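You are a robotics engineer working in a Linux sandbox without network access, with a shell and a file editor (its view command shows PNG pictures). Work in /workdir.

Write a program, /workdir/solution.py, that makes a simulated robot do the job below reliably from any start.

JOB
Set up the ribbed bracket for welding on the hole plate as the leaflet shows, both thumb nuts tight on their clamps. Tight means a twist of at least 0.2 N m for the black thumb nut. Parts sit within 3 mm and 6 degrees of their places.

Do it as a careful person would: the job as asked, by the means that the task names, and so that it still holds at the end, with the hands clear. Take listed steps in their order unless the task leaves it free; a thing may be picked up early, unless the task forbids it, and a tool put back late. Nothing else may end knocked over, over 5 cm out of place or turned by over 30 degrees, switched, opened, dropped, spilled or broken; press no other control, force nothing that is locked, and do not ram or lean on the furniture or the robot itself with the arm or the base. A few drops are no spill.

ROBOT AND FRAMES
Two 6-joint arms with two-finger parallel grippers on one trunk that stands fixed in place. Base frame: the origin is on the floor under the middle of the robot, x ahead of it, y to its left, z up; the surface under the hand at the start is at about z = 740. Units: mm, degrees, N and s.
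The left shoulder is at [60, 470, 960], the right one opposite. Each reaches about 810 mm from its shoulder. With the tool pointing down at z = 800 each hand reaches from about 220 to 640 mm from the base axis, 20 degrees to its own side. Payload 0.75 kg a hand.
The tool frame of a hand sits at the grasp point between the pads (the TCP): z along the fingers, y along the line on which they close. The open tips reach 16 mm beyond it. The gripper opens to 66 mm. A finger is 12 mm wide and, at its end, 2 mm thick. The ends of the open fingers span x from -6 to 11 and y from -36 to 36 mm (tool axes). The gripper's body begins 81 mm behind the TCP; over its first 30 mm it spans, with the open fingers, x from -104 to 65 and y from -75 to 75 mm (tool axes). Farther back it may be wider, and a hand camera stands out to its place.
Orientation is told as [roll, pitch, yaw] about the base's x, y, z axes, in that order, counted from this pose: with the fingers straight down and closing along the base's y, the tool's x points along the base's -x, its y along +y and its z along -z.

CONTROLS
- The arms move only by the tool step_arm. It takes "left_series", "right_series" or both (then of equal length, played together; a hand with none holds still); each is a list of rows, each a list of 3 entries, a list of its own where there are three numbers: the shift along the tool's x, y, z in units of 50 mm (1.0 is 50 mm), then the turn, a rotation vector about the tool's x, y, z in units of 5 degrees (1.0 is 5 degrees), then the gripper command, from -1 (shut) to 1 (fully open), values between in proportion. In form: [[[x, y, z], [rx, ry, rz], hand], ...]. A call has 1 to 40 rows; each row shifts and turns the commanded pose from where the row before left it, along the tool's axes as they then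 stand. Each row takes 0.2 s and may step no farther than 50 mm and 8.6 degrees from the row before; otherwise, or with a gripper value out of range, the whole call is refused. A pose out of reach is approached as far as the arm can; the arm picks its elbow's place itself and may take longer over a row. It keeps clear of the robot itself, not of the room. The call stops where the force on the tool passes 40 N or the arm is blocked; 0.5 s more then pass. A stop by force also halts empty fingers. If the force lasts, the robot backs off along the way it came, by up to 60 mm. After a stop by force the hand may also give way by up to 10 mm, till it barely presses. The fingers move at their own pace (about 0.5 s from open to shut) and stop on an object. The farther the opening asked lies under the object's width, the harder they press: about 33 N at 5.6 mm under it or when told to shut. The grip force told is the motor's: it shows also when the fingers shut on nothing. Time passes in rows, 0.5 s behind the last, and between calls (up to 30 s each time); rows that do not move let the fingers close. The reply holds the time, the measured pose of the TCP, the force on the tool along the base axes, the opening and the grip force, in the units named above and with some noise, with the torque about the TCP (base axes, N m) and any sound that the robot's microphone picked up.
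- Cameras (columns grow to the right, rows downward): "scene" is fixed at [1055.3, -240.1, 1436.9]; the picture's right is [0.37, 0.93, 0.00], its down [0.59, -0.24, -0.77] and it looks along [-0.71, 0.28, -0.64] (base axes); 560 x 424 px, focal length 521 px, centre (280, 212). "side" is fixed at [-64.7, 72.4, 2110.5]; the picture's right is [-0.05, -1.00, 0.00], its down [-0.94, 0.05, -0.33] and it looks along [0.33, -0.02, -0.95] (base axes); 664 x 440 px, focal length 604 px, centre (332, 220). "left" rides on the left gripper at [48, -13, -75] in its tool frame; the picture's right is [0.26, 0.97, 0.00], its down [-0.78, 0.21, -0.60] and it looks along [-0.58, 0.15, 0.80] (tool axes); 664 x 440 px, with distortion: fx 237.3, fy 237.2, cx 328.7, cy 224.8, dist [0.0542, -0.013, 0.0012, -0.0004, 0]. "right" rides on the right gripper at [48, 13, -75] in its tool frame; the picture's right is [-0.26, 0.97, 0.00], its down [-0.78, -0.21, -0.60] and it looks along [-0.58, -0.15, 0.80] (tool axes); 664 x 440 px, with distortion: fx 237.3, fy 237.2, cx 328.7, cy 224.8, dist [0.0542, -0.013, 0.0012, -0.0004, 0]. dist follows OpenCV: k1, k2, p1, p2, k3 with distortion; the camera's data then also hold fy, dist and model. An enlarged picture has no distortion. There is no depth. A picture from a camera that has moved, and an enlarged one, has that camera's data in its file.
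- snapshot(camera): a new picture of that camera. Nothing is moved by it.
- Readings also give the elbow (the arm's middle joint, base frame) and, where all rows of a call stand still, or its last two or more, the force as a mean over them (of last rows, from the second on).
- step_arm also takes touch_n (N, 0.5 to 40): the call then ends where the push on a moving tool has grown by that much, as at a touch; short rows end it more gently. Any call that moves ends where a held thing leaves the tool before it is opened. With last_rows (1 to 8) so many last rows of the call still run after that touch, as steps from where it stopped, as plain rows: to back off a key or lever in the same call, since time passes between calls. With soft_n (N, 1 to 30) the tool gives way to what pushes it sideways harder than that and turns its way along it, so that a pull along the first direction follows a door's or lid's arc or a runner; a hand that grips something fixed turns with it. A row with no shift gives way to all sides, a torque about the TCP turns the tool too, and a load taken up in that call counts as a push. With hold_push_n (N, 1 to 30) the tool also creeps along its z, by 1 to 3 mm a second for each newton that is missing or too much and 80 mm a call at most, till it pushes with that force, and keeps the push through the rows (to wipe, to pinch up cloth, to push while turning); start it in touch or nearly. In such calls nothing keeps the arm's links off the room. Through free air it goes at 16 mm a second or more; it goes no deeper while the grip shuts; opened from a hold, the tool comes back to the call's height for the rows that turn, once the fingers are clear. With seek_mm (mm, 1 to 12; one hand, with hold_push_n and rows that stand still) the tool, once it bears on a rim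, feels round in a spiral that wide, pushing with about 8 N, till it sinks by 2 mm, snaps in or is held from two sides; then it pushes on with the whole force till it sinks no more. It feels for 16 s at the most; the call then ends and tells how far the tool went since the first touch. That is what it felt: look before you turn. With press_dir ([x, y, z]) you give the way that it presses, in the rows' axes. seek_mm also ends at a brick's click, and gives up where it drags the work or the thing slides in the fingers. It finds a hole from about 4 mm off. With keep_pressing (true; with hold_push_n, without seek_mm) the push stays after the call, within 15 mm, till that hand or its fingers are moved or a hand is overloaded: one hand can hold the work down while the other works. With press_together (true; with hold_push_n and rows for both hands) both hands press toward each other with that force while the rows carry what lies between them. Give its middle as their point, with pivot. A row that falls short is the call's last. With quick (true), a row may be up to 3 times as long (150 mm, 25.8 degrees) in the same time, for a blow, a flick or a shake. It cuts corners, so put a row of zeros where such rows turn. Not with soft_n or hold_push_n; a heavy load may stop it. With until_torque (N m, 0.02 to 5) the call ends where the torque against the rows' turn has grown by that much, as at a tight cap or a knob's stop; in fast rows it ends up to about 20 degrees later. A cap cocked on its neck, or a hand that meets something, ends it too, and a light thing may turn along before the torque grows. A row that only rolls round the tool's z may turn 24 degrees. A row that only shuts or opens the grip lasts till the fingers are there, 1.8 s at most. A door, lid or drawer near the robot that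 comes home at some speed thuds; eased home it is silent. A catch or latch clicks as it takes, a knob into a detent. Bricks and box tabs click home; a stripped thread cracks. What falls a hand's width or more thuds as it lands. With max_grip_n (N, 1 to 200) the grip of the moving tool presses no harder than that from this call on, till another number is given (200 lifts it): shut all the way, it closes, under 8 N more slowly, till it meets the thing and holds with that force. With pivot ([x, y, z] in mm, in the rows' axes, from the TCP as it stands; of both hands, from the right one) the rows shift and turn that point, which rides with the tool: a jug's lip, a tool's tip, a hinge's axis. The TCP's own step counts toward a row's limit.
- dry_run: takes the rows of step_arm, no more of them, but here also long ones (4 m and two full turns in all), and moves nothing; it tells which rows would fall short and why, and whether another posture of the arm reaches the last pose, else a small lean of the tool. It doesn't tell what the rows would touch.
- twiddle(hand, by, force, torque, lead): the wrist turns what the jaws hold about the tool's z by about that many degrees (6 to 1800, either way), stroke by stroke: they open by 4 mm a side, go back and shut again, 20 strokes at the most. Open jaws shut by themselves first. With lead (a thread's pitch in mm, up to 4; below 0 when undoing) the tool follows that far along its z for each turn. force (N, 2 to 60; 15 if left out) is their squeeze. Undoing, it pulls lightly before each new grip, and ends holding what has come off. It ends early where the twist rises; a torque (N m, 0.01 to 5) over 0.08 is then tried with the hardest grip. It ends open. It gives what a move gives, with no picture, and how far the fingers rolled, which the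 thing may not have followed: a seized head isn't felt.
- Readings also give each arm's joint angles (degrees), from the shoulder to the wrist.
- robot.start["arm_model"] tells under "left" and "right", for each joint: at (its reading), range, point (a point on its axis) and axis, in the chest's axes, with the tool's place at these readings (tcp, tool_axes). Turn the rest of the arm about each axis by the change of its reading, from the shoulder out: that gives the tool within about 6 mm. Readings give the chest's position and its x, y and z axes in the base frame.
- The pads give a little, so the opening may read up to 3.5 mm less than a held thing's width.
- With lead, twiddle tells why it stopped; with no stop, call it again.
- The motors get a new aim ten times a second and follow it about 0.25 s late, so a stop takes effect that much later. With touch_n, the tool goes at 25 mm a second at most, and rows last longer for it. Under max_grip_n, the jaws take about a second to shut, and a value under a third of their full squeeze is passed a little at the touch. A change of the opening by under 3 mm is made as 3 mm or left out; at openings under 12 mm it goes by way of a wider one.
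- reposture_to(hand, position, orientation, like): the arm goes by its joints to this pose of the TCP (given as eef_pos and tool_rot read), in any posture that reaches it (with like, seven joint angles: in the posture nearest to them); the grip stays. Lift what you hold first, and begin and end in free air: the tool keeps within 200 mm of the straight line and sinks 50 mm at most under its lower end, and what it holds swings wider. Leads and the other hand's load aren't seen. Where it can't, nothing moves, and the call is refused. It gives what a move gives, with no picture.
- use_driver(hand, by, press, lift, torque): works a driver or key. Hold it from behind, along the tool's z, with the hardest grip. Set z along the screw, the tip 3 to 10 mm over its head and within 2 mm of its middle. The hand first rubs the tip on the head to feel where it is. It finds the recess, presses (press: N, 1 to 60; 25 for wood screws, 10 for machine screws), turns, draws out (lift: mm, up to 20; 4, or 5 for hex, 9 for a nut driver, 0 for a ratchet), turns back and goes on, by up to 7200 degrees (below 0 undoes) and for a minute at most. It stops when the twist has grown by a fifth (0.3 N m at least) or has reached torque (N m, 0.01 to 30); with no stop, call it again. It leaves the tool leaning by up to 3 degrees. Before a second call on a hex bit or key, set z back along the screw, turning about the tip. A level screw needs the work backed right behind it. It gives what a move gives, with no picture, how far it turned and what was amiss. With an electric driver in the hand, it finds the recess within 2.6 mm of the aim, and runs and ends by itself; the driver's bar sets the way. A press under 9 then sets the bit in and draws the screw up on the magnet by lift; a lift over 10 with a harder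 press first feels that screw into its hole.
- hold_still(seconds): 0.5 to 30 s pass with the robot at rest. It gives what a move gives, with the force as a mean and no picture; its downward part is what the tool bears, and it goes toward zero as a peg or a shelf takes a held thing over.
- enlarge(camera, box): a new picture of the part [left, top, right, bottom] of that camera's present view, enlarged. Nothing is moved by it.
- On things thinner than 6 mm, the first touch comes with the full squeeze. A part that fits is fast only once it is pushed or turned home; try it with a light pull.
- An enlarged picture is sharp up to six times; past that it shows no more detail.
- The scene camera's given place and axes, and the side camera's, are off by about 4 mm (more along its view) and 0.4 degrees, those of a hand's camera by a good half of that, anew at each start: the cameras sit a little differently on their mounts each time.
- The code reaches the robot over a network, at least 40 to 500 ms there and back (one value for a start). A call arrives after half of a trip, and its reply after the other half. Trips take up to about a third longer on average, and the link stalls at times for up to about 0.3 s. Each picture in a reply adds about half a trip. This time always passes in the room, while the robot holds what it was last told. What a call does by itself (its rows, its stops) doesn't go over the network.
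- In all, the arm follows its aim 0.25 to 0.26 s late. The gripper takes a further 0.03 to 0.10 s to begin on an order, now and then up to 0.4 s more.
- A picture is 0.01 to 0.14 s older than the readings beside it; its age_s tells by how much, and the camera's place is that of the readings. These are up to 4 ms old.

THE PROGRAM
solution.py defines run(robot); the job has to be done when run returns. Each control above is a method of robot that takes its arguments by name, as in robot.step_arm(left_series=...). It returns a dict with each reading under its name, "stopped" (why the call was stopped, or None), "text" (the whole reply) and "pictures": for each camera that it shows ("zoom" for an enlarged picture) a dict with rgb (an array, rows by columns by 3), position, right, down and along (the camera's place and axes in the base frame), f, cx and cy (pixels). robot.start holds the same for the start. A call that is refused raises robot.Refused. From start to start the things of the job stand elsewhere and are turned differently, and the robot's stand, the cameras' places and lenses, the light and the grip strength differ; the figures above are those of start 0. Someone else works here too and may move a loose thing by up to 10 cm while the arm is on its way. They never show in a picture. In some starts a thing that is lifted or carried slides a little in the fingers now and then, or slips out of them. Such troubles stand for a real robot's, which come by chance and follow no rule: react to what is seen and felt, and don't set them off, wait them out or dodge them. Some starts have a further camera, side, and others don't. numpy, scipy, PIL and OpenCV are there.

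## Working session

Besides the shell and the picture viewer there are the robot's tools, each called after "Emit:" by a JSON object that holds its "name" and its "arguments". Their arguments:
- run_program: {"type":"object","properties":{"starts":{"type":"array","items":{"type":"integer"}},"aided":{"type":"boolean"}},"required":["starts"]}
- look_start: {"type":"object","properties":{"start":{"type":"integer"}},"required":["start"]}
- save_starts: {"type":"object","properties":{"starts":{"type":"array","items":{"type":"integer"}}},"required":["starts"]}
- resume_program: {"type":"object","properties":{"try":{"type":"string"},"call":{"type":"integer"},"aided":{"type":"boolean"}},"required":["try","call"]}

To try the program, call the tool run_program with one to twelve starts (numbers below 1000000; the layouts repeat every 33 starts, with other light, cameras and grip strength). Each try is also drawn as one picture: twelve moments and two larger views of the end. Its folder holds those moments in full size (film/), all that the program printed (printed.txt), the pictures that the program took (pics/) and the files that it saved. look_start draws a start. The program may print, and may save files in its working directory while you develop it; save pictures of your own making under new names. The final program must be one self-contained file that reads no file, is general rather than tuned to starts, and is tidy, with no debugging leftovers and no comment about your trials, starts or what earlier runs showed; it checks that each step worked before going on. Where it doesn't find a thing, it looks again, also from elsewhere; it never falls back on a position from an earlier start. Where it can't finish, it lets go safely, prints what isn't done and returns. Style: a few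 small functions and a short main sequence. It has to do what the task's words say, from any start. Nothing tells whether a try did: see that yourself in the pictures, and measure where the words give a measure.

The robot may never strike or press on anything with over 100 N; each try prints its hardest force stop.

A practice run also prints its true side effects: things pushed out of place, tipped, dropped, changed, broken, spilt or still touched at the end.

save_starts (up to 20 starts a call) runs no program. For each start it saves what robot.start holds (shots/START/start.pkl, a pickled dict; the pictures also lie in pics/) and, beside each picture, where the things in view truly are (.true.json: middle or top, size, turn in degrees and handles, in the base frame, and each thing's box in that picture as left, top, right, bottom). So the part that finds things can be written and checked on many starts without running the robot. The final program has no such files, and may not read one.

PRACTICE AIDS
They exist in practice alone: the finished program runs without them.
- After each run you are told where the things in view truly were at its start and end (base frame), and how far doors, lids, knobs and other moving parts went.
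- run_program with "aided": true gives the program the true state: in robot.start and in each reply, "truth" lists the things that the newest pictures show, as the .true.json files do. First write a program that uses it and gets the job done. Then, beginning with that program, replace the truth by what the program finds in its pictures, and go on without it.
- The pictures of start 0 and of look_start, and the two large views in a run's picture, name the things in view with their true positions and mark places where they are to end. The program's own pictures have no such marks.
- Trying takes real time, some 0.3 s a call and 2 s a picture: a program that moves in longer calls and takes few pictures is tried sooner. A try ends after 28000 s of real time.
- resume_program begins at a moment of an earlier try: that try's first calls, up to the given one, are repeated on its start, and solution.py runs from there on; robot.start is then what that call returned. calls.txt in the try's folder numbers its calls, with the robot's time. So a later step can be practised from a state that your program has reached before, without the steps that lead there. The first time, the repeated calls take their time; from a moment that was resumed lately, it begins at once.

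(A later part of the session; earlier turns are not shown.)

```bash
cd /workdir; cat src/d_arm.py src/e_cell.py
```

```text
# ---------------------------------------------------------------- the arms

UPPER_ARM, FOREARM = 305.8, 300.0
AXES, LINKS = (2, 1, 1, 0, 1, 0), (0, 0, UPPER_ARM, FOREARM, 0, 0)
HAND = frame([[0, 0, 1], [0, 1, 0], [-1, 0, 0]], (199.8, 0, 0))
JOINT_LOW, JOINT_HIGH = np.array([-110, -150, 19, -135, 11, -166]), np.array([110, -13, 152, 135, 119, 166])
JOINT_EASE = np.array([10, 8, 24, 50, 22, 30])
PARKED = np.array([0.0, -100, 105, 0, 85, 0])
MASSES = [(1, 200, 0.8), (2, 170, 0.7), (5, 80, 0.8)]  # link, mm along it, kg
BALLS = np.array([(1, x, 0, 0, 55) for x in range(60, 310, 60)] + [(2, x, 0, 0, 42) for x in range(50, 301, 50)]
                 + [(6, 0, 0, -2, 37), (6, 0, 0, -150, 48), (6, -75, 0, -112, 46)]
                 + [(6, 0, y, z, 42) for y in (-36, 36) for z in (-48, -90)])  # link, place on it, radius
SAG = np.array([0, 0.15, 0.135, 0, 0, 0])  # degrees per N m of the arm's own weight
GIVE = np.array([1.3, 0.28, 0.25, 0.73, 1.55, 5.5])  # degrees per N m of load
FRICTION = np.array([0.12, 0.66, 0.32, 0.17, 0.2, 0.05])  # degrees by which a joint trails
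FLEX = np.array([0, 0.1, 0.1, 0, 0, 0])  # degrees per N m that the readings do not show
MODEL_DOUBT = np.r_[8, 8, 8, 0.15, 0.15, 0.6, [2.0] * 6, 0, 0.05, 0.08, 0.15, 0.15, 0, 2, 2, 2, 0.4, 0.4, 0.4]
LOCAL_DOUBT = np.r_[[0.4] * 3, [0.12] * 3]


def chain(q):
    """The frames of the six joints and of the tool, from the shoulder."""
    frames = [SAME]
    for axis, link, degrees in zip(AXES, LINKS, np.moveaxis(q, -1, 0)):
        frames.append(frames[-1] @ shift(link, 0, 0) @ turn(axis, degrees))
    return np.stack([*frames[1:], frames[-1] @ HAND], -3)


def joints_for(tool):
    """The inverse of chain; out of reach the elbow comes out straight."""
    wrist = tool @ inv(HAND)
    x, y, z = np.moveaxis(wrist[..., :3, 3], -1, 0)
    reach = np.sqrt(x * x + y * y + z * z).clip(10, UPPER_ARM + FOREARM - 0.01)
    lift = np.arctan2(z, np.hypot(x, y)) + np.arccos((UPPER_ARM ** 2 + reach ** 2 - FOREARM ** 2) / (2 * UPPER_ARM * reach))
    bend = np.arccos((reach ** 2 - UPPER_ARM ** 2 - FOREARM ** 2) / (2 * UPPER_ARM * FOREARM))
    waist = np.arctan2(y, x)
    m = turn(1, np.degrees(lift - bend)) @ turn(2, -np.degrees(waist)) @ wrist
    return np.degrees(np.stack([waist, -lift, bend, np.arctan2(m[..., 1, 0], -m[..., 2, 0]),
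                                np.arccos(m[..., 0, 0].clip(-1, 1)), np.arctan2(m[..., 0, 1], m[..., 0, 2])], -1))


def torques(q, load):
    """Gravity's torques on the joints in N m: of the arm's own weight, and of a load in kg at the tool."""
    frames = chain(q)
    levers = np.stack([np.cross(UP, frames[..., k, :3, axis]) for k, axis in enumerate(AXES)], -2) * -0.00981

    def weight_at(link, along):
        point = frames[..., link, :3, 3] + along * frames[..., link, :3, 0]
        return ((point[..., None, :] - frames[..., :6, :3, 3]) * levers).sum(-1) * (np.arange(6) <= link)
    return sum(kg * weight_at(link, along) for link, along, kg in MASSES), load * weight_at(6, 0)


def strain(q):
    """How awkward a posture is: 0 at ease, endless beyond the joints' useful range."""
    room = np.minimum(q - JOINT_LOW, JOINT_HIGH - q)
    return np.where((room < 0).any(-1), np.inf, 3 * (ramp(-room, -JOINT_EASE, 0) ** 2).sum(-1))


def paced(path, pace):
    """A path of the joints cut into rows of at most pace mm, with a gentle start and stop."""
    tools = chain(path)[:, 6]
    steps = inv(tools[:-1]) @ tools[1:]
    rows = np.maximum(norm(steps[:, :3, 3], axis=1) / pace, norm(rotvec(steps[:, :3, :3]), axis=1) / 6.5)
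    lengths = np.r_[0, np.cumsum(rows + 1e-9)]
    count = min(int(lengths[-1]) + 3, int(3 * lengths[-1]) + 1)
    speeds = np.minimum(np.minimum(np.arange(count), np.arange(count)[::-1]) + 1, 3)
    return np.stack([np.interp(np.cumsum(speeds) / speeds.sum() * lengths[-1], lengths, joint) for joint in path.T], 1)


def between(start, end, shares):
    step = gap(start, end)
    return np.array([frame(rot(share * step[3:]) @ start[:3, :3], start[:3, 3] + share * step[:3]) for share in shares])


class Arm:
    """One arm: a model of where its tool truly is, and a controller that allows for its sag and friction."""

    def __init__(self, robot, name):
        self.robot, self.name, self.side = robot, name, 1 if name == "left" else -1
        self.shoulder = shift(60, 470 * self.side, 960)
        self.base = shift(-500, 0, -765)
        self.command = self.part = self.grasp = self.hold = self.other = None
        self.errors, self.covariance = np.zeros(30), np.diag(np.r_[MODEL_DOUBT, LOCAL_DOUBT] ** 2)
        self.trim, self.friction = np.zeros(6), FRICTION.copy()
        self.opening, self.load = OPEN, 0.0
        self.read(robot.start)
        self.checked_at, self.in_step = self.q, False
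        self.mount = self.told_mount = inv(self.reading) @ camera_pose(robot.start["pictures"][name])

    def call(self, control, **arguments):
        """Use one of the robot's controls and take both arms' readings from the reply."""
        reply = getattr(self.robot, control)(**arguments)
        self.read(reply)
        self.other.read(reply)
        if reply["stopped"] or "out of reach" in reply["text"]:
            self.command, self.in_step = self.reading, False
            raise Mishap(f"the {self.name} arm stopped short: {reply['stopped'] or 'out of reach'}")
        return reply

    def read(self, reply):
        axes = Rotation.from_euler("xyz", reply[self.name + "_tool_rot"], degrees=True).as_matrix()
        self.reading = frame(axes, reply[self.name + "_eef_pos"]) @ DOWN
        self.q = joints_for(inv(self.shoulder) @ self.reading)
        self.width, self.force = reply[self.name + "_gripper_width"], np.array(reply[self.name + "_contact_force"])
        self.twist = reply[self.name + "_torque"][2]

    def bends(self, q, errors):
        return errors[6:12] + (FLEX + errors[12:18]) * sum(torques(q, self.load))

    def frames(self, q, errors=None):
        """Where the joints and the tool truly are at these readings."""
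        errors = self.errors if errors is None else errors
        frames = motion(errors[:6]) @ self.base @ self.shoulder @ chain(q + self.bends(q, errors))
        frames[..., 6, :, :] = frames[..., 6, :, :] @ motion(errors[18:24] + errors[24:])
        return frames

    @property
    def pose(self):
        return self.frames(self.q)[6]

    def solve(self, tool):
        """The readings at which the tool truly has this pose."""
        errors = self.errors
        true = joints_for(inv(motion(errors[:6]) @ self.base @ self.shoulder) @ tool @ inv(motion(errors[18:24] + errors[24:])))
        q = true - self.bends(true - errors[6:12], errors)
        return np.where(true[..., 2:3] < 5, true, q)

    def balls(self, q):
        """Centres and radii of balls that cover the arm and what it holds."""
        held = apply(self.hold, thinned(self.part.kind.shape.corners, 16)) if self.part else []
        balls = np.vstack([BALLS, *((6, *point, 12) for point in held)])
        frames = self.frames(q)[..., balls[:, 0].astype(int), :3, :]
        return (frames @ np.c_[balls[:, 1:4], np.ones(len(balls))][..., None])[..., 0], balls[:, 4]

    def blocks(self):
        """Sets of corners that cover the gripper and the forearm."""
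        pose, cube = self.pose, 36 * np.array(list(itertools.product((-1, 1), repeat=3)))
        return ([apply(pose, corners + [0, side * self.width / 2, 0]) for corners, side in BLOCKS]
                + [centre + cube for centre in self.balls(self.q)[0][:11]])

    def picture(self, points):
        return picture_of(self.robot, self.name, self.pose @ self.mount, points)

    def find_fingertips(self):
        """Learn how the camera truly sits on the hand, from its own open fingertips."""
        tips = Fingertips()
        view = View(self.picture(apply(self.pose, tips.edges[:, :3] * 1.2)), self.told_mount)
        found = fit(view, [(tips, SAME)], self.told_mount[:3, 3], doubt(2.5, 0.25))
        note("fingertips", self.name, found, view, [(tips, SAME)])  #D
        self.mount = inv(found.motion) @ self.told_mount
        return found.score > 0.6

    def sighting(self, errors, camera):
        """The step by which the world would seem moved, seen from the camera's pose, if the model had these errors."""
        return gap(SAME, camera @ inv(self.frames(self.q, errors)[6] @ self.mount))

    def sighting_rates(self, errors, camera):
        here = self.sighting(errors, camera)
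        return np.array([self.sighting(errors + nudge, camera) - here for nudge in np.eye(30) * 0.01]).T / 0.01

    def register(self, view, bodies, others=(), least=0.4):
        """Fit the known bodies in the view; if they are there, correct the view's pose and the arm's model."""
        fade = np.r_[np.ones(24), [np.exp(-norm(self.q - self.checked_at) / 25)] * 6]
        start, covariance = self.errors * fade, self.covariance * np.outer(fade, fade)
        covariance[24:, 24:] += np.diag(LOCAL_DOUBT ** 2 * (1.1 - fade[24:] ** 2))
        rates = self.sighting_rates(start, view.pose)
        spread = 1.5 * np.linalg.cholesky(rates @ covariance @ rates.T)
        found = fit(view, bodies, np.zeros(3), spread, others)
        note("register", self.name, found, view, bodies, others)  #D
        if found.score < least or found.count < 60:
            return False
        errors, noise = start, spread @ inv(found.weight) @ spread.T
        for _ in range(3):
            rates = self.sighting_rates(errors, view.pose)
            gain = covariance @ rates.T @ inv(rates @ covariance @ rates.T + noise)
            errors = start + gain @ (spread @ found.step - self.sighting(errors, view.pose) + rates @ (errors - start))
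        self.errors, self.covariance, self.checked_at = errors, covariance - gain @ rates @ covariance, self.q
        view.pose = inv(found.motion) @ view.pose
        return True

    def reposture(self, q):
        """Go to a posture through free air; after that the commanded pose is known."""
        self.command, self.in_step = self.shoulder @ chain(self.neutral(q))[6], True
        angles = Rotation.from_matrix((self.command @ DOWN)[:3, :3]).as_euler("xyz", degrees=True)
        like = np.insert(q * [-self.side, 1, 1, -self.side, 1, -self.side] + [0, 78.8, 11.2, 0, 0, 0], 2, 0)
        self.call("reposture_to", hand=self.name, position=self.command[:3, 3].tolist(), orientation=angles.tolist(), like=like.tolist())

    def neutral(self, q, press=0.0):
        """The order that balances the arm at q, pressing down with so many newtons."""
        own, load = torques(q, self.load - press / 9.81)
        return q - SAG * own - GIVE * load + self.trim

    def order(self, aims, **options):
        """Send the arm through these joint orders, a row each."""
        rows, grip = [], float(2 * self.opening / OPEN - 1)
        for aim in self.shoulder @ chain(np.array(aims))[:, 6]:
            step = gap(SAME, inv(self.command) @ aim)
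            for pose in between(self.command, aim, np.linspace(0, 1, int(max(norm(step[:3]) / 49, norm(step[3:]) / 8.5)) + 2)[1:]):
                step, self.command = gap(SAME, inv(self.command) @ pose), pose
                rows.append([(step[:3] / 50).tolist(), (step[3:] / 5).tolist(), grip])
        for first in range(0, len(rows), 40):
            self.call("step_arm", **{self.name + "_series": rows[first:first + 40]}, **options)

    def follow(self, path, free=True):
        """Lead the joints along a path, then ease off to the balance; in free air, learn from where they land."""
        ways = np.tanh(np.diff(path, axis=0, prepend=[self.q]) / 0.02)
        ways[-1] = np.tanh((path[-1] - (path[-4] if len(path) > 3 else self.q)) / 0.02)
        aims = self.neutral(path) + self.friction * ways
        before = self.q  #D
        self.order([*aims, aims[-1], aims[-1], self.neutral(path[-1])])
        miss = (path[-1] - self.q).clip(-0.5, 0.5)
        trace(self, before, path, ways[-1], aims[-1], free)  #D
        if free:
            self.trim += 0.4 * miss * abs(ways[-1])
            self.friction = (self.friction + 0.15 * miss * ways[-1]).clip(0.5 * FRICTION, 1.8 * FRICTION)

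    def line(self, start, end):
        return self.solve(between(start, end, np.linspace(0, 1, 12)))

    def move(self, tool, pace=30.0, free=True):
        """Move the tool in a straight line."""
        path = self.line(self.pose, tool)
        if abs(path - path.clip(JOINT_LOW, JOINT_HIGH)).max() > 6:
            raise Mishap(f"the {self.name} arm cannot reach there")
        self.follow(paced(path, pace), free)

    def settle(self, tool, within, points, tries=6, free=True):
        """Nudge the tool till the points on it are that near their places, sideways; tells the miss."""
        for attempt in range(tries + 1):
            misses = abs(apply(tool, points) - apply(self.pose, points))
            miss = max(norm(misses[:, :2], axis=1).max(), misses[:, 2].max() / 2)
            note("settle", self.name, attempt, miss, gap(self.pose, tool))  #D
            if miss < within or attempt == tries:
                return miss
            self.move(tool, 8, free)

    def relax(self):
        """Stay, with no more push on the joints than bears the arm and its load."""
        self.order([self.neutral(self.q)])

    def grip(self, opening, **options):
        self.opening = opening
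        for _ in range(2):
            before = self.width
            self.call("step_arm", **{self.name + "_series": [[[0, 0, 0], [0, 0, 0], float(2 * opening / OPEN - 1)]]}, **options)
            if abs(self.width - before) > 1 or abs(self.width - opening) < 4:
                break


# ---------------------------------------------------------------- the work cell: room, ways and viewpoints

SIGHT = unit(np.array([-0.3, 0, 1]))  # a ray of the hand's camera that passes well clear of the fingers
ATTITUDES = (turn(2, np.arange(0, 360, 15))[:, None, None] @ turn(1, np.arange(1, 82, 10))[:, None]
             @ turn(2, np.arange(0, 360, 30)) @ DOWN).reshape(-1, 4, 4)
ROBOT_STAND = [(0, 0, 368, 2000, 835), (60, 470, 270, 260, 870), (60, -470, 270, 260, 870)]  # base frame: x, y, sizes, top
BULGES = [np.array([0, -lift - 0.55 * pull, 0.5 * lift + pull, 0, 0.5 * lift - 0.45 * pull, 0])
          for lift in (0, 5, 12, 22) for pull in (0, 15, 40)]


class Relief:
    """The heights of all that stands on the table, on a grid of 1 mm."""
    LOW, SIZE, MARGINS = np.array([-460, -620]), np.array([800, 1240]), (0, 2, 4, 7, 12)

    def __init__(self, bodies, base):
        heights = np.full(self.SIZE, TABLE, np.float32)
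        stand = [(*apply(base, (x, y, 0))[:2], length, width, top + base[2, 3] - TABLE) for x, y, length, width, top in ROBOT_STAND]
        for x, y, length, width, height in FURNITURE + stand:
            (x0, x1), (y0, y1) = self.index(outline(length, width, 0, x, y)[[2, 0]])
            heights[x0:x1 + 1, y0:y1 + 1] = TABLE + height
        for shape, pose in bodies:
            points = apply(pose, shape.solid)
            np.maximum.at(heights, self.index(points), points[:, 2] + 0.2)
        self.levels = [cv2.morphologyEx(heights, cv2.MORPH_CLOSE, np.ones((3, 3)))]
        for grow in np.diff(self.MARGINS):
            self.levels.append(cv2.dilate(self.levels[-1], cv2.getStructuringElement(cv2.MORPH_ELLIPSE, (2 * grow + 1,) * 2)))
        self.wide = np.maximum(cv2.dilate(heights, np.ones((81, 81))), 27)

    def index(self, points):
        return tuple(np.moveaxis((points[..., :2] - self.LOW + 0.5).clip(0, self.SIZE - 1).astype(int), -1, 0))

    def height(self, points, level=0):
        return self.levels[level][self.index(points)]

    def room(self, points):
        """How far each point is from the nearest thing, up to 12 mm; below zero inside one."""
        index, inner = self.index(points), (-np.inf, *self.MARGINS)
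        return np.min([np.maximum(points[..., 2] - level[index], least + 0.9) for level, least in zip(self.levels, inner)], 0).clip(None, 12)

    def too_low(self, centres, radii):
        """By how much balls must rise to pass safely over everything."""
        return (self.wide[self.index(centres)] + radii + 3 - centres[..., 2]).max(-1).clip(0)


def into_leaflet(centres, radii=0.0):
    """How deep balls reach into the space where the leaflet may lean."""
    x, y, z = np.moveaxis(centres, -1, 0)
    return (np.min([(x - 160) * 0.866 - (z - TABLE) * 0.5, 300 - abs(y), 260 - z], 0) + radii).max(-1).clip(0)


class Cell:
    """The two arms and all that is known of the parts."""

    def __init__(self, robot):
        self.robot, self.arms = robot, [Arm(robot, "left"), Arm(robot, "right")]
        self.arms[0].other, self.arms[1].other = self.arms[::-1]
        self.parts = [Part(kind) for kind, places in LEAFLET for _ in places]
        self.phantoms = {}

    def lying(self, *but):
        """The parts that are known to lie or stand somewhere."""
        return [part for part in self.parts if part.pose is not None and part not in (*but, *(arm.part for arm in self.arms))]

    def fixture(self, *but):
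        return [(HOLE_PLATE, SAME)] + [part.body for part in self.lying(*but) if part.place is not None]

    def bodies(self, *but):
        return [(HOLE_PLATE, SAME)] + [part.body for part in self.lying(*but)]

    def relief(self, *but, also=()):
        return Relief([*self.bodies(*but), *also], motion(self.arms[0].errors[:6]) @ self.arms[0].base)

    def too_near(self, arm, q):
        """By how much postures of an arm come too near the other arm."""
        (centres, radii), (others, other_radii) = arm.balls(q), arm.other.balls(arm.other.q)
        return (radii[:, None] + other_radii + 20 - norm(centres[..., None, :] - others, axis=-1)).max((-1, -2)).clip(0)

    def way(self, arm, tool):
        """A path up, across and down to a pose of the tool, and by how much it crowds the other arm."""
        relief, shares = self.relief(), np.linspace(0, 1, 25)[:, None]
        rise, fall = (arm.line(pose, shift(0, 0, relief.too_low(*arm.balls(arm.solve(pose)))) @ pose) for pose in (arm.pose, tool))
        arcs = np.array([rise[-1] + shares * (fall[-1] - rise[-1]) + np.sin(np.pi * shares) * bulge for bulge in BULGES])
        arcs = arcs.clip(JOINT_LOW - 5, JOINT_HIGH + 5)
        balls, near = arm.balls(arcs), self.too_near(arm, arcs)
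        best = np.argmin((relief.too_low(*balls) + into_leaflet(*balls) + near).sum(1) + norm(BULGES, axis=1))
        return np.vstack([rise, arcs[best], fall[::-1]]).clip(JOINT_LOW - 5, JOINT_HIGH + 5), near[best].max()

    def travel(self, arm, tool, polite=False):
        """Bring the tool to a pose; an idle arm in the way is parked first, unless this one is to be polite."""
        path, crowding = self.way(arm, tool)
        if crowding > 0 and not polite:
            self.park(arm.other)
            path, _ = self.way(arm, tool)
        if not arm.in_step:
            arm.follow(paced(path[:12], 30), free=False)
            arm.reposture(path[11])
            path = path[11:]
        arm.follow(paced(path, 45 if arm.part is None else 35))

    def park(self, arm):
        if abs(arm.q - PARKED).max() > 3:
            self.travel(arm, arm.frames(PARKED)[6], polite=True)

    def viewpoint(self, arm, target, distances, dislike):
        """A pose of the tool from which its camera sees the target, or None; dislike(rays, postures) ranks them."""
        tools, rays = np.repeat(ATTITUDES, len(distances), 0), np.repeat(ATTITUDES[:, :3, :3] @ SIGHT, len(distances), 0)
        further = np.tile(distances, len(ATTITUDES))
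        tools[:, :3, 3] = target - tools[:, :3, :3] @ arm.mount[:3, 3] - further[:, None] * rays
        q = arm.solve(tools)
        cost = strain(q) + dislike(rays, q) + abs(further - distances[0]) / 60 + abs(q - arm.q).max(1) / 60
        best = np.argsort(cost)[:min(np.isfinite(cost).sum(), 600)]
        balls = arm.balls(q[best])
        clear = self.relief().too_low(*balls) + into_leaflet(balls[0], balls[1] + 15) + self.too_near(arm, q[best]) == 0
        return tools[best[clear][0]] if clear.any() else None

    def look(self, arm, points):
        """A view of the points from where the hand is."""
        picture = arm.picture(points)
        return View(picture, arm.pose @ arm.mount, arm.blocks()[:len(FINGER_BLOCKS)] + arm.other.blocks())

    def go_and_look(self, arm, points, distances, dislike):
        tool = self.viewpoint(arm, points.mean(0), distances, dislike)
        if tool is None:
            return None
        self.travel(arm, tool)
        return self.look(arm, points)


def looking_down(rays, q):
    return angle(rays, -UP) / 10


def looking_along(way, roll=None):
    return lambda rays, q: angle(rays, unit(np.array(way))) / 8 + (0 if roll is None else abs(q[:, 5] - roll) / 20)


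# ---------------------------------------------------------------- finding the station and learning the arms

def station_views(cell, area):
    """Views in the base frame and how far off they may be: from the fixed cameras first, then from the hands."""
    for camera in ("scene", "side"):
        if camera in cell.robot.start["pictures"]:
            pose = camera_pose(cell.robot.start["pictures"][camera])
            yield View(picture_of(cell.robot, camera, pose, area), pose), doubt(6, (0.5, 0.5, 3))
    for arm in cell.arms:
        view = cell.go_and_look(arm, apply(arm.base, area), (420, 480), looking_down)
        cell.park(arm)
        if view:
            view.pose = inv(arm.base) @ view.pose
            yield view, doubt(15, 3)


def find_station(cell):
    """Find the hole plate roughly, and so the station's frame."""
    spots = grid((380, -220), (660, 180), 8, 765)
    for view, spread in station_views(cell, np.c_[outline(420, 690, 0, 520, -20), [765] * 4]):
        guesses = [pose for _, pose in sweep(view, HOLE_PLATE, turn(2, np.arange(-12, 13, 4)), spots, 8)[:4]]
        found, guess = max(((fit(view, [(HOLE_PLATE, g)], g[:3, 3], spread), g) for g in guesses), key=lambda pair: pair[0].score)
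        note("station", "", found, view, [(HOLE_PLATE, guess)])  #D
        if found.score > 0.42:
            pose = found.motion @ guess
            for arm in cell.arms:
                arm.base = inv(shift(*pose[:3, 3]) @ turn(2, rotvec(pose[:3, :3])[2]))
            return
    raise Mishap("the hole plate was not found")


def calibrate(cell, arm):
    """Learn the arm's errors by looking at the hole plate from several sides."""
    side, seen = -arm.side, 0
    looks = [((0.2, 0.2 * side, -1), None, 300), ((0.3, 0.3 * side, -1), 80 * side, 240), ((0.4, side, -0.7), None, 330),
             ((1, 0.1 * side, -0.8), -70 * side, 260), ((0.1, 0.5 * side, -1), -150 * side, 230),
             ((0.5, 0.5 * side, -1), None, 200), ((0.3, 0, -1), None, 380), ((0, 0.6 * side, -1), None, 380)]
    for way, roll, distance in looks:
        distances = (distance, distance + 60, distance + 120) if seen else (360, 420)
        view = cell.go_and_look(arm, HOLE_PLATE.corners * (1.05 if seen else 1.3), distances, looking_along(way, roll))
        seen += bool(view and arm.register(view, cell.fixture()))
        if seen == 6:
            break
    if seen < 3:
        raise Mishap(f"the {arm.name} hand's camera does not make out the hole plate")


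def wake_up(cell):
    for arm in cell.arms:
        arm.reposture(PARKED)
        arm.grip(OPEN)
        for waist in (10, 20, -10, 0):
            if arm.find_fingertips():
                break
            arm.reposture(PARKED + [waist * arm.side, 0, 0, 0, -waist, 0])
    find_station(cell)


def survey_views(cell, arm):
    """Views from above that cover the arm's half of the table."""
    for x, y in SURVEY_SPOTS:
        view = cell.go_and_look(arm, np.c_[outline(210, 290, 0, x, y * arm.side), [TABLE] * 4], (330, 400, 480), looking_down)
        if view:
            yield view
```

```bash
cd /workdir; cat src/h_job.py src/z_debug.py
```

```text
# ---------------------------------------------------------------- picking up

def surroundings(kind, poses, margin):
    """Points around a part in each of the poses, for a picture to take in."""
    corners = np.vstack([apply(pose, kind.shape.corners) for pose in poses])
    return np.vstack([corners + (x, y, 0) for x, y in outline(2 * margin, 2 * margin)])


def look_closely(cell, arm, part):
    """How a lying part has to be moved to where the hand's camera sees it; a part that is not there is lost."""
    kind = part.kind
    view = cell.look(arm, surroundings(kind, [part.pose], 22))
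    for sideways in (3, 9):
        spread = resting_doubt(kind, part.pose, sideways)
        spread[2, 2] += 2
        found = fit(view, [part.body], part.middle, spread, cell.bodies(part))
        note("close", kind.name, found, view, [part.body], cell.bodies(part))  #D
        if found.score > 0.45 and found.count > 40:
            part.pose = found.motion @ part.pose
            return found.motion
    if part is not arm.other.part:
        cell.phantoms.setdefault(kind, []).append(part.body)
        part.pose = None
    raise Mishap(f"the {kind.name} is not where it was seen")


def take_hold(cell, arm, part, grasp, tool):
    """Bring the open hand over a part, look, go down and close on it."""
    arm.opening = OPEN
    cell.travel(arm, shift(0, 0, HOVER) @ tool, polite=part is arm.other.part)
    for _ in range(3):
        before, tool = tool, look_closely(cell, arm, part) @ tool
        if norm(gap(before, tool)) < 7:
            break
        arm.move(shift(0, 0, HOVER) @ tool)
    if not np.isfinite(tool_costs(arm, tool[None], grasp.opening, None)[0]):
        raise Mishap(f"the {part.kind.name} has to be taken in another way")
    arm.opening = grasp.opening
    clearance = apply(part.pose, part.kind.shape.corners)[:, 2].max() - apply(tool, TIP)[2] + 6
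    arm.settle(shift(0, 0, clearance) @ tool, 0.8, TIP[None])
    if arm.settle(tool, 0.8, TIP[None], tries=3, free=False) > 2.5:
        raise Mishap(f"the fingers do not get down to the {part.kind.name}")
    arm.grip(0)
    note("gripped", arm.name, arm.width, grasp.width, gap(tool, arm.pose))  #D
    if not -5 < arm.width - grasp.width < 2:
        arm.grip(grasp.opening)
        raise Mishap(f"the fingers missed the {part.kind.name}")
    arm.part, arm.grasp, arm.hold = part, grasp, inv(arm.pose) @ part.pose
    arm.hold[1, 3] -= gap(SAME, inv(arm.pose) @ tool)[1]


def let_go(arm):
    """Leave the held part where it is."""
    part, arm.load = arm.part, 0.0
    arm.relax()
    part.pose = arm.pose @ arm.hold
    arm.part = None
    arm.grip(arm.grasp.opening)


def pick_up(cell, arm, part, grasp, tool):
    take_hold(cell, arm, part, grasp, tool)
    if part is arm.other.part:
        arm.load = part.kind.mass
        arm.relax()
        let_go(arm.other)
        arm.other.move(shift(0, 0, HOVER) @ arm.other.pose, free=False)
        cell.park(arm.other)
    else:
        start, arm.load = arm.pose, part.kind.mass
        arm.move(shift(0, 0, 35) @ start, 10, free=False)
    watch(cell, arm)


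# ---------------------------------------------------------------- putting down and fitting

def nearest_twin(kind, place, pose):
    """Of the poses that count as the place, the one nearest to the given pose."""
    twin = min(place @ kind.turns, key=lambda twin: norm(gap(twin, pose)[3:]))
    return twin @ turn(2, gap(SAME, inv(twin) @ pose)[5]) if spins_freely(kind, twin) else twin


def misfit(kind, pose, place):
    """How far a part's corners are from where they are in the place: sideways, and in height."""
    offsets = abs(apply(pose, kind.shape.corners) - apply(nearest_twin(kind, place, pose), kind.shape.corners))
    return norm(offsets[:, :2], axis=1).max(), offsets[:, 2].max()


def watch(cell, arm, place=None, helper=None):
    """Measure how the part sits in the hand; near its place, the cameras are first set right on the fixture."""
    part, views = arm.part, []
    kind, fixture = part.kind, cell.fixture(part)
    for eye in filter(None, (arm, helper)):
        pose = arm.pose @ arm.hold
        view = cell.look(eye, surroundings(kind, [pose], 12) if place is None else surroundings(kind, [pose, place], 50 - kind.shape.radius / 3))
        if place is None or eye.register(view, fixture, [(kind.shape, pose)]) or eye is arm:
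            views.append(view)
    body = kind.shape, arm.pose @ arm.hold
    for spread in doubt((2, 0.6, 2), (1.5, 4, 1.5), arm.pose), doubt((7, 1, 7), (3, 15, 3), arm.pose):
        fits = [fit(view, [body], arm.pose[:3, 3], spread, fixture) for view in views]
        for f, view in zip(fits, views):  #D
            note("held", kind.name, f, view, [body], fixture)  #D
        fits = [f for f in fits if f.score > 0.42]
        if fits:
            arm.hold = inv(arm.pose) @ fused(fits).motion @ body[1]
            return True
    return False


def call_helper(cell, arm, place):
    """Bring the idle hand to where its camera sees the held part and its place from the side; None if it cannot."""
    kind, helper = arm.part.kind, arm.other
    target, own = apply(arm.pose @ arm.hold, kind.shape.middle), (arm.pose @ arm.mount)[:3, 2]
    centres = arm.balls(arm.q)[0][11:18] - target

    def dislike(rays, q):
        hidden = (angle(-rays[:, None], unit(centres[1:])) < 28).any(1)
        return abs(angle(rays, -UP) - 58) / 8 + abs(angle(rays, own) - 80) / 20 + 5 * hidden
    tool = cell.viewpoint(helper, (target + place[:3, 3]) / 2, (300, 360, 420), dislike)
    if tool is not None:
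        cell.travel(helper, tool, polite=True)
        return helper


def hold_at(arm, place, height, within, **options):
    """Bring the held part to a height over its place; tells by how much that fails."""
    kind = arm.part.kind
    tool = shift(0, 0, height) @ nearest_twin(kind, place, arm.pose @ arm.hold) @ inv(arm.hold)
    return arm.settle(tool, within, apply(arm.hold, kind.shape.corners), **options)


def line_up(cell, arm, place, height, helper):
    """Hold the part right over its place, as the cameras see it."""
    kind = arm.part.kind
    for _ in range(4):
        hold_at(arm, place, height, 0.5 * kind.play)
        seen = watch(cell, arm, place, helper)
        sideways, upward = misfit(kind, arm.pose @ arm.hold, shift(0, 0, height) @ place)
        note("lined", kind.name, height, sideways, upward)  #D
        if seen and sideways < kind.play and upward < 1.5:
            return
    if not seen:
        raise Mishap(f"the {kind.name} is not to be seen in the hand")


def release_height(cell, arm, place):
    """How far over its place the part has to be let go for the fingertips to stay clear."""
    part = arm.part
    tool = nearest_twin(part.kind, place, arm.pose @ arm.hold) @ inv(arm.hold)
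    tips = apply(tool, gripper_skin(arm.grasp.width)[SKIN[:, 2] > 0])
    return float(np.clip((cell.relief(part).height(tips) + 0.5 - tips[:, 2]).max(), 0, part.kind.drop))


def insert(cell, arm, place, helper):
    """Lower the part into its place; tells whether it went in."""
    kind, end = arm.part.kind, release_height(cell, arm, place)
    first = max(kind.entry - 4, end)
    for height in np.linspace(first, end, int(np.ceil((first - end) / 12)) + 1):
        hold_at(arm, place, height - 1, 0.0, tries=1, free=False)
        over = (arm.pose @ arm.hold)[2, 3] - nearest_twin(kind, place, arm.pose @ arm.hold)[2, 3]
        note("insert", kind.name, height, over, arm.force, misfit(kind, arm.pose @ arm.hold, shift(0, 0, over) @ place))  #D
        if over > height + 2.5:
            return False
    arm.order([arm.neutral(arm.q, press=4)] * 3)
    note("pressed", (arm.pose @ arm.hold)[2, 3] - place[2, 3], arm.force)  #D
    arm.relax()
    watch(cell, arm, place, helper)
    sideways, upward = misfit(kind, arm.pose @ arm.hold, shift(0, 0, end / 2) @ place)
    note("inserted", kind.name, sideways, upward, end)  #D
    return upward < 2 + end / 2 and sideways < 3


def confirm(cell, arm, part, place):
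    """Look at a part that has been let go, and note that it sits in its place."""
    kind, others = part.kind, cell.fixture(part)
    body = kind.shape, nearest_twin(kind, place, part.pose)
    view = cell.look(arm, surroundings(kind, [place], 50 - kind.shape.radius / 3))
    arm.register(view, others, [body])
    found = fit(view, [body], apply(place, kind.shape.middle), doubt((1, 1, 2), (1.5, 1.5, 0.01 if spins_freely(kind, place) else 2)), others)
    note("confirm", kind.name, found, view, [body], others)  #D
    part.pose = found.motion @ body[1]
    note("confirmed", kind.name, misfit(kind, part.pose, place))  #D
    if found.score < 0.4 or max(misfit(kind, part.pose, place)) > 2.5:
        raise Mishap(f"the {kind.name} does not sit in its place")
    part.place = place


def fit_in(cell, arm, place, tool):
    part, kind = arm.part, arm.part.kind
    cell.travel(arm, shift(0, 0, kind.entry + 12) @ tool)
    helper = call_helper(cell, arm, place)
    watch(cell, arm, place, helper)
    for _ in range(4):
        line_up(cell, arm, place, kind.entry + 3, helper)
        if kind is NUT:
            screw_on(cell, arm, place)
            break
        if insert(cell, arm, place, helper):
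            let_go(arm)
            break
        hold_at(arm, place, kind.entry + 6, 0.0, tries=1, free=False)
    else:
        raise Mishap(f"the {kind.name} does not go in")
    arm.move(shift(0, 0, HOVER) @ arm.pose, 15, free=False)
    arm.grip(OPEN)
    confirm(cell, arm, part, place)


def set_down(cell, arm, tool):
    cell.travel(arm, shift(0, 0, 25) @ tool)
    arm.move(shift(0, 0, -2) @ tool, 5, free=False)
    arm.order([arm.neutral(arm.q, press=3)] * 3)
    let_go(arm)
    arm.move(shift(0, 0, HOVER) @ arm.pose, 15, free=False)


def screw_on(cell, arm, place):
    hold_at(arm, place, NUT.entry - 3, 0.0, tries=1, free=False)
    note("nut", (arm.pose @ arm.hold)[2, 3] - place[2, 3], arm.force)  #D
    checkpoint(cell, "nut")  #D
    for _ in range(3):
        reply = cell.robot.twiddle(hand=arm.name, by=1800, force=15, torque=0.3, lead=1.25)
        say(reply["text"])  #D
        arm.read(reply)
        if reply["stopped"]:
            break
    arm.part.pose, arm.part, arm.load, arm.in_step, arm.command, arm.opening = place, None, 0.0, False, arm.reading, 40


# ---------------------------------------------------------------- the job

SEARCH_ORDER = (WEB, RIB, FOOT, TOP, COPPER, CLAMP, PIN, NUT, BOSS)


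def survey(cell):
    views = []
    for arm in cell.arms:
        views += survey_views(cell, arm)
        cell.park(arm)
    for apart in (True, False):
        for kind in SEARCH_ORDER:
            identify(cell, kind, views, TABLE_AREA, apart)
    note("found", [(p.kind.name, None if p.pose is None else p.middle.round().tolist()) for p in cell.parts])  #D


def advance(cell, part, place):
    """Take the part one leg further on its way to its place."""
    holder = next((arm for arm in cell.arms if arm.part is part), None)
    if not holder:
        leg, tool = plan_pick(cell, part, place, cell.arms)
        note("plan", part.kind.name, leg.cost, leg.arm and (leg.arm.name, leg.then, leg.grasp.point, leg.grasp.width, angle(tool[:3, 2], -UP), angle(leg.end[:3, 2], -UP)))  #D
        if not np.isfinite(leg.cost):
            raise Mishap(f"no hand can take the {part.kind.name}")
        return pick_up(cell, leg.arm, part, leg.grasp, tool)
    leg = best_leg(cell, part, place, [(holder, [holder.grasp.slipped(inv(holder.hold))], np.zeros(1))])
    note("leg", part.kind.name, leg.cost, leg.then)  #D
    if not np.isfinite(leg.cost):
        raise Mishap(f"the {part.kind.name} cannot be brought to its place")
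    if leg.then == "fit":
        fit_in(cell, holder, place, leg.end)
    elif leg.then == "set down":
        set_down(cell, holder, leg.end)
    else:
        cell.travel(holder, leg.end)
        part.pose = holder.pose @ holder.hold
        leg, tool = plan_pick(cell, part, place, [holder.other], side=1)
        pick_up(cell, holder.other, part, leg.grasp, tool)


def install(cell, kind, place):
    """Get a part of the kind into the place, whatever happens on the way."""
    part = min((part for part in cell.parts if part.kind is kind and part.place is None),
               key=lambda part: np.inf if part.pose is None else part.middle[1])
    while part.place is None:
        advance(cell, part, place)


def run(robot):
    cell = Cell(robot) if not resuming(robot) else restore(robot)  #D
    if not resuming(robot):  #D
        wake_up(cell)
        for arm in cell.arms:
            calibrate(cell, arm)
            cell.park(arm)
        survey(cell)
    for kind, places in LEAFLET:
        for place in places:
            if any(part.kind is kind and part.place is not None and np.allclose(part.place, place) for part in cell.parts):  #D
                continue  #D
            checkpoint(cell, kind.name)  #D
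            install(cell, kind, place)
    for arm in cell.arms:
        cell.park(arm)


# ================================================================ development only
import os, pickle, time, traceback
cv2.setNumThreads(1)
LOG, TRACE, DEV = [], [], dict(n=0, robot=None, draw=True)


def say(*a):
    r = DEV["robot"]
    text = " ".join(np.array2string(np.asarray(x), precision=2, suppress_small=True, max_line_width=200).replace("\n", "") if isinstance(x, np.ndarray)
                    else f"{x:.2f}" if isinstance(x, float) else str(x) for x in a)
    with open("log.txt", "a") as f:
        f.write(f"[{r.calls if r else 0} t{r.t if r else 0:.0f} cpu{time.process_time():.0f}] {text}\n")


def overlay(view, bodies, others=()):
    im = view.rgb[:, :, ::-1].copy()
    im[view.clear == 0] = im[view.clear == 0] * 0.75 + np.array([40, 0, 0])
    state = RANDOM.bit_generator.state
    pts, px, n = visible_edges(view, bodies, others, 900)
    RANDOM.bit_generator.state = state
    if len(px):
        o, s = view.nearest_edges(px, n, 2.0)
        for p, oo, ss in zip(px, o, s):
            cv2.circle(im, tuple((p * 16).astype(int)), 9, (0, 255, 0) if ss > .3 and abs(oo) < .8 else (255, 0, 255), -1, cv2.LINE_AA, 4)
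    return im


def note(what, *a):
    if len(a) > 2 and isinstance(a[1], Fit):
        name, found, view, bodies, *others = a
        DEV["n"] += 1
        say(what, name, f"#{DEV['n']} score {found.score:.2f} n{found.count}", found.spread @ found.step)
        if DEV["draw"]:
            im = overlay(view, [(s, found.motion @ p) for s, p in bodies], others[0] if others else ())
            cv2.putText(im, f"{DEV['n']} {what} {name} {found.score:.2f}", (5, 18), 0, .6, (0, 255, 255), 2)
            os.makedirs("ov", exist_ok=True)
            cv2.imwrite(f"ov/{DEV['n']:03d}.jpg", im, [cv2.IMWRITE_JPEG_QUALITY, 88])
    else:
        say(what, *a)


def trace(arm, before, path, way, aim, free):
    TRACE.append(dict(arm=arm.name, before=before, path=path, way=way, aim=aim, free=free, q=arm.q, load=arm.load, trim=arm.trim.copy(),
                      friction=arm.friction.copy(), force=arm.force, t=DEV["robot"].t))


class Recorder:
    """Passes calls on and keeps the replies, so that a try can be replayed without the robot."""

    def __init__(self, robot, calls=0):
        self.inner, self.start, self.Refused, self.calls, self.t, self.truth = robot, robot.start, robot.Refused, calls, 0, None
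        self.file = open("replies.pkl", "wb")
        self.keep("start", {}, robot.start)

    def keep(self, name, args, reply):
        slim = dict(reply)
        slim["pictures"] = {k: dict(p, rgb=cv2.imencode(".png", p["rgb"], [cv2.IMWRITE_PNG_COMPRESSION, 1])[1]) for k, p in reply.get("pictures", {}).items()}
        pickle.dump((name, args, slim), self.file)
        self.file.flush()
        self.t = reply.get("t", self.t)
        self.truth = reply.get("truth") or self.truth

    def __getattr__(self, name):
        def call(**args):
            reply = getattr(self.inner, name)(**args)
            self.calls += 1
            self.keep(name, args, reply)
            if reply.get("stopped"):
                say("STOPPED", name, reply["stopped"])
            for line in reply.get("text", "").splitlines():
                if "sound" in line or "heard" in line or "out of reach" in line:
                    say("SOUND", line)
            return reply
        return call


def develop(body):
    def run(robot):
        DEV["robot"] = robot = Recorder(robot)
        try:
            body(robot)
        except Exception:
            say(traceback.format_exc())
            print(traceback.format_exc()[-600:])
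        pickle.dump(TRACE, open("trace.pkl", "wb"))
        say("end")
    return run


ARM_STATE = "base command hold errors covariance trim friction opening load checked_at in_step mount told_mount".split()


def checkpoint(cell, label):
    r = DEV["robot"]
    kinds = {k.name: k for k, _ in LEAFLET}
    state = dict(t=r.t, pos=cell.arms[0].reading[:3, 3] + cell.arms[1].reading[:3, 3], lenses=cell.robot.start["pictures"],
                 arms=[dict({k: getattr(a, k) for k in ARM_STATE}, part=a.part and cell.parts.index(a.part),
                            grasp=a.grasp and dict(a.grasp.__dict__)) for a in cell.arms],
                 parts=[(p.pose, p.place, p.failures) for p in cell.parts], label=label)
    state["lenses"] = {k: dict(p, rgb=np.zeros(p["rgb"].shape[:2] + (0,))) for k, p in state["lenses"].items()}
    pickle.dump(state, open(f"state_{r.t:.1f}.pkl", "wb"))
    say("CHECKPOINT", label, "call", r.calls)


def resuming(robot):
    return robot.start["t"] > 1


def restore(robot):
    import glob
    where = np.add(robot.start["left_eef_pos"], robot.start["right_eef_pos"])
    files = [f for f in glob.glob("/workdir/runs/*/state_*.pkl") if abs(float(f.split("state_")[1][:-4]) - robot.start["t"]) < 3]
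    states = [pickle.load(open(f, "rb")) for f in sorted(files, key=lambda f: -os.path.getmtime(f))]
    state = min(states, key=lambda s: round(norm(s["pos"] - where), 1))
    say("RESUMED", state["label"], state["t"], robot.start["t"], norm(state["pos"] - where))
    robot.start = dict(robot.start, pictures=state["lenses"])
    cell = Cell(robot)
    for p, (p.pose, p.place, p.failures) in zip(cell.parts, state["parts"]):
        pass
    for arm, s in zip(cell.arms, state["arms"]):
        arm.__dict__.update(s)
        arm.part = None if s["part"] is None else cell.parts[s["part"]]
        if s["grasp"]:
            arm.grasp = copy.copy(PIN.grasps[0])
            arm.grasp.__dict__.update(s["grasp"])
    DEV["state"] = state
    return cell
```

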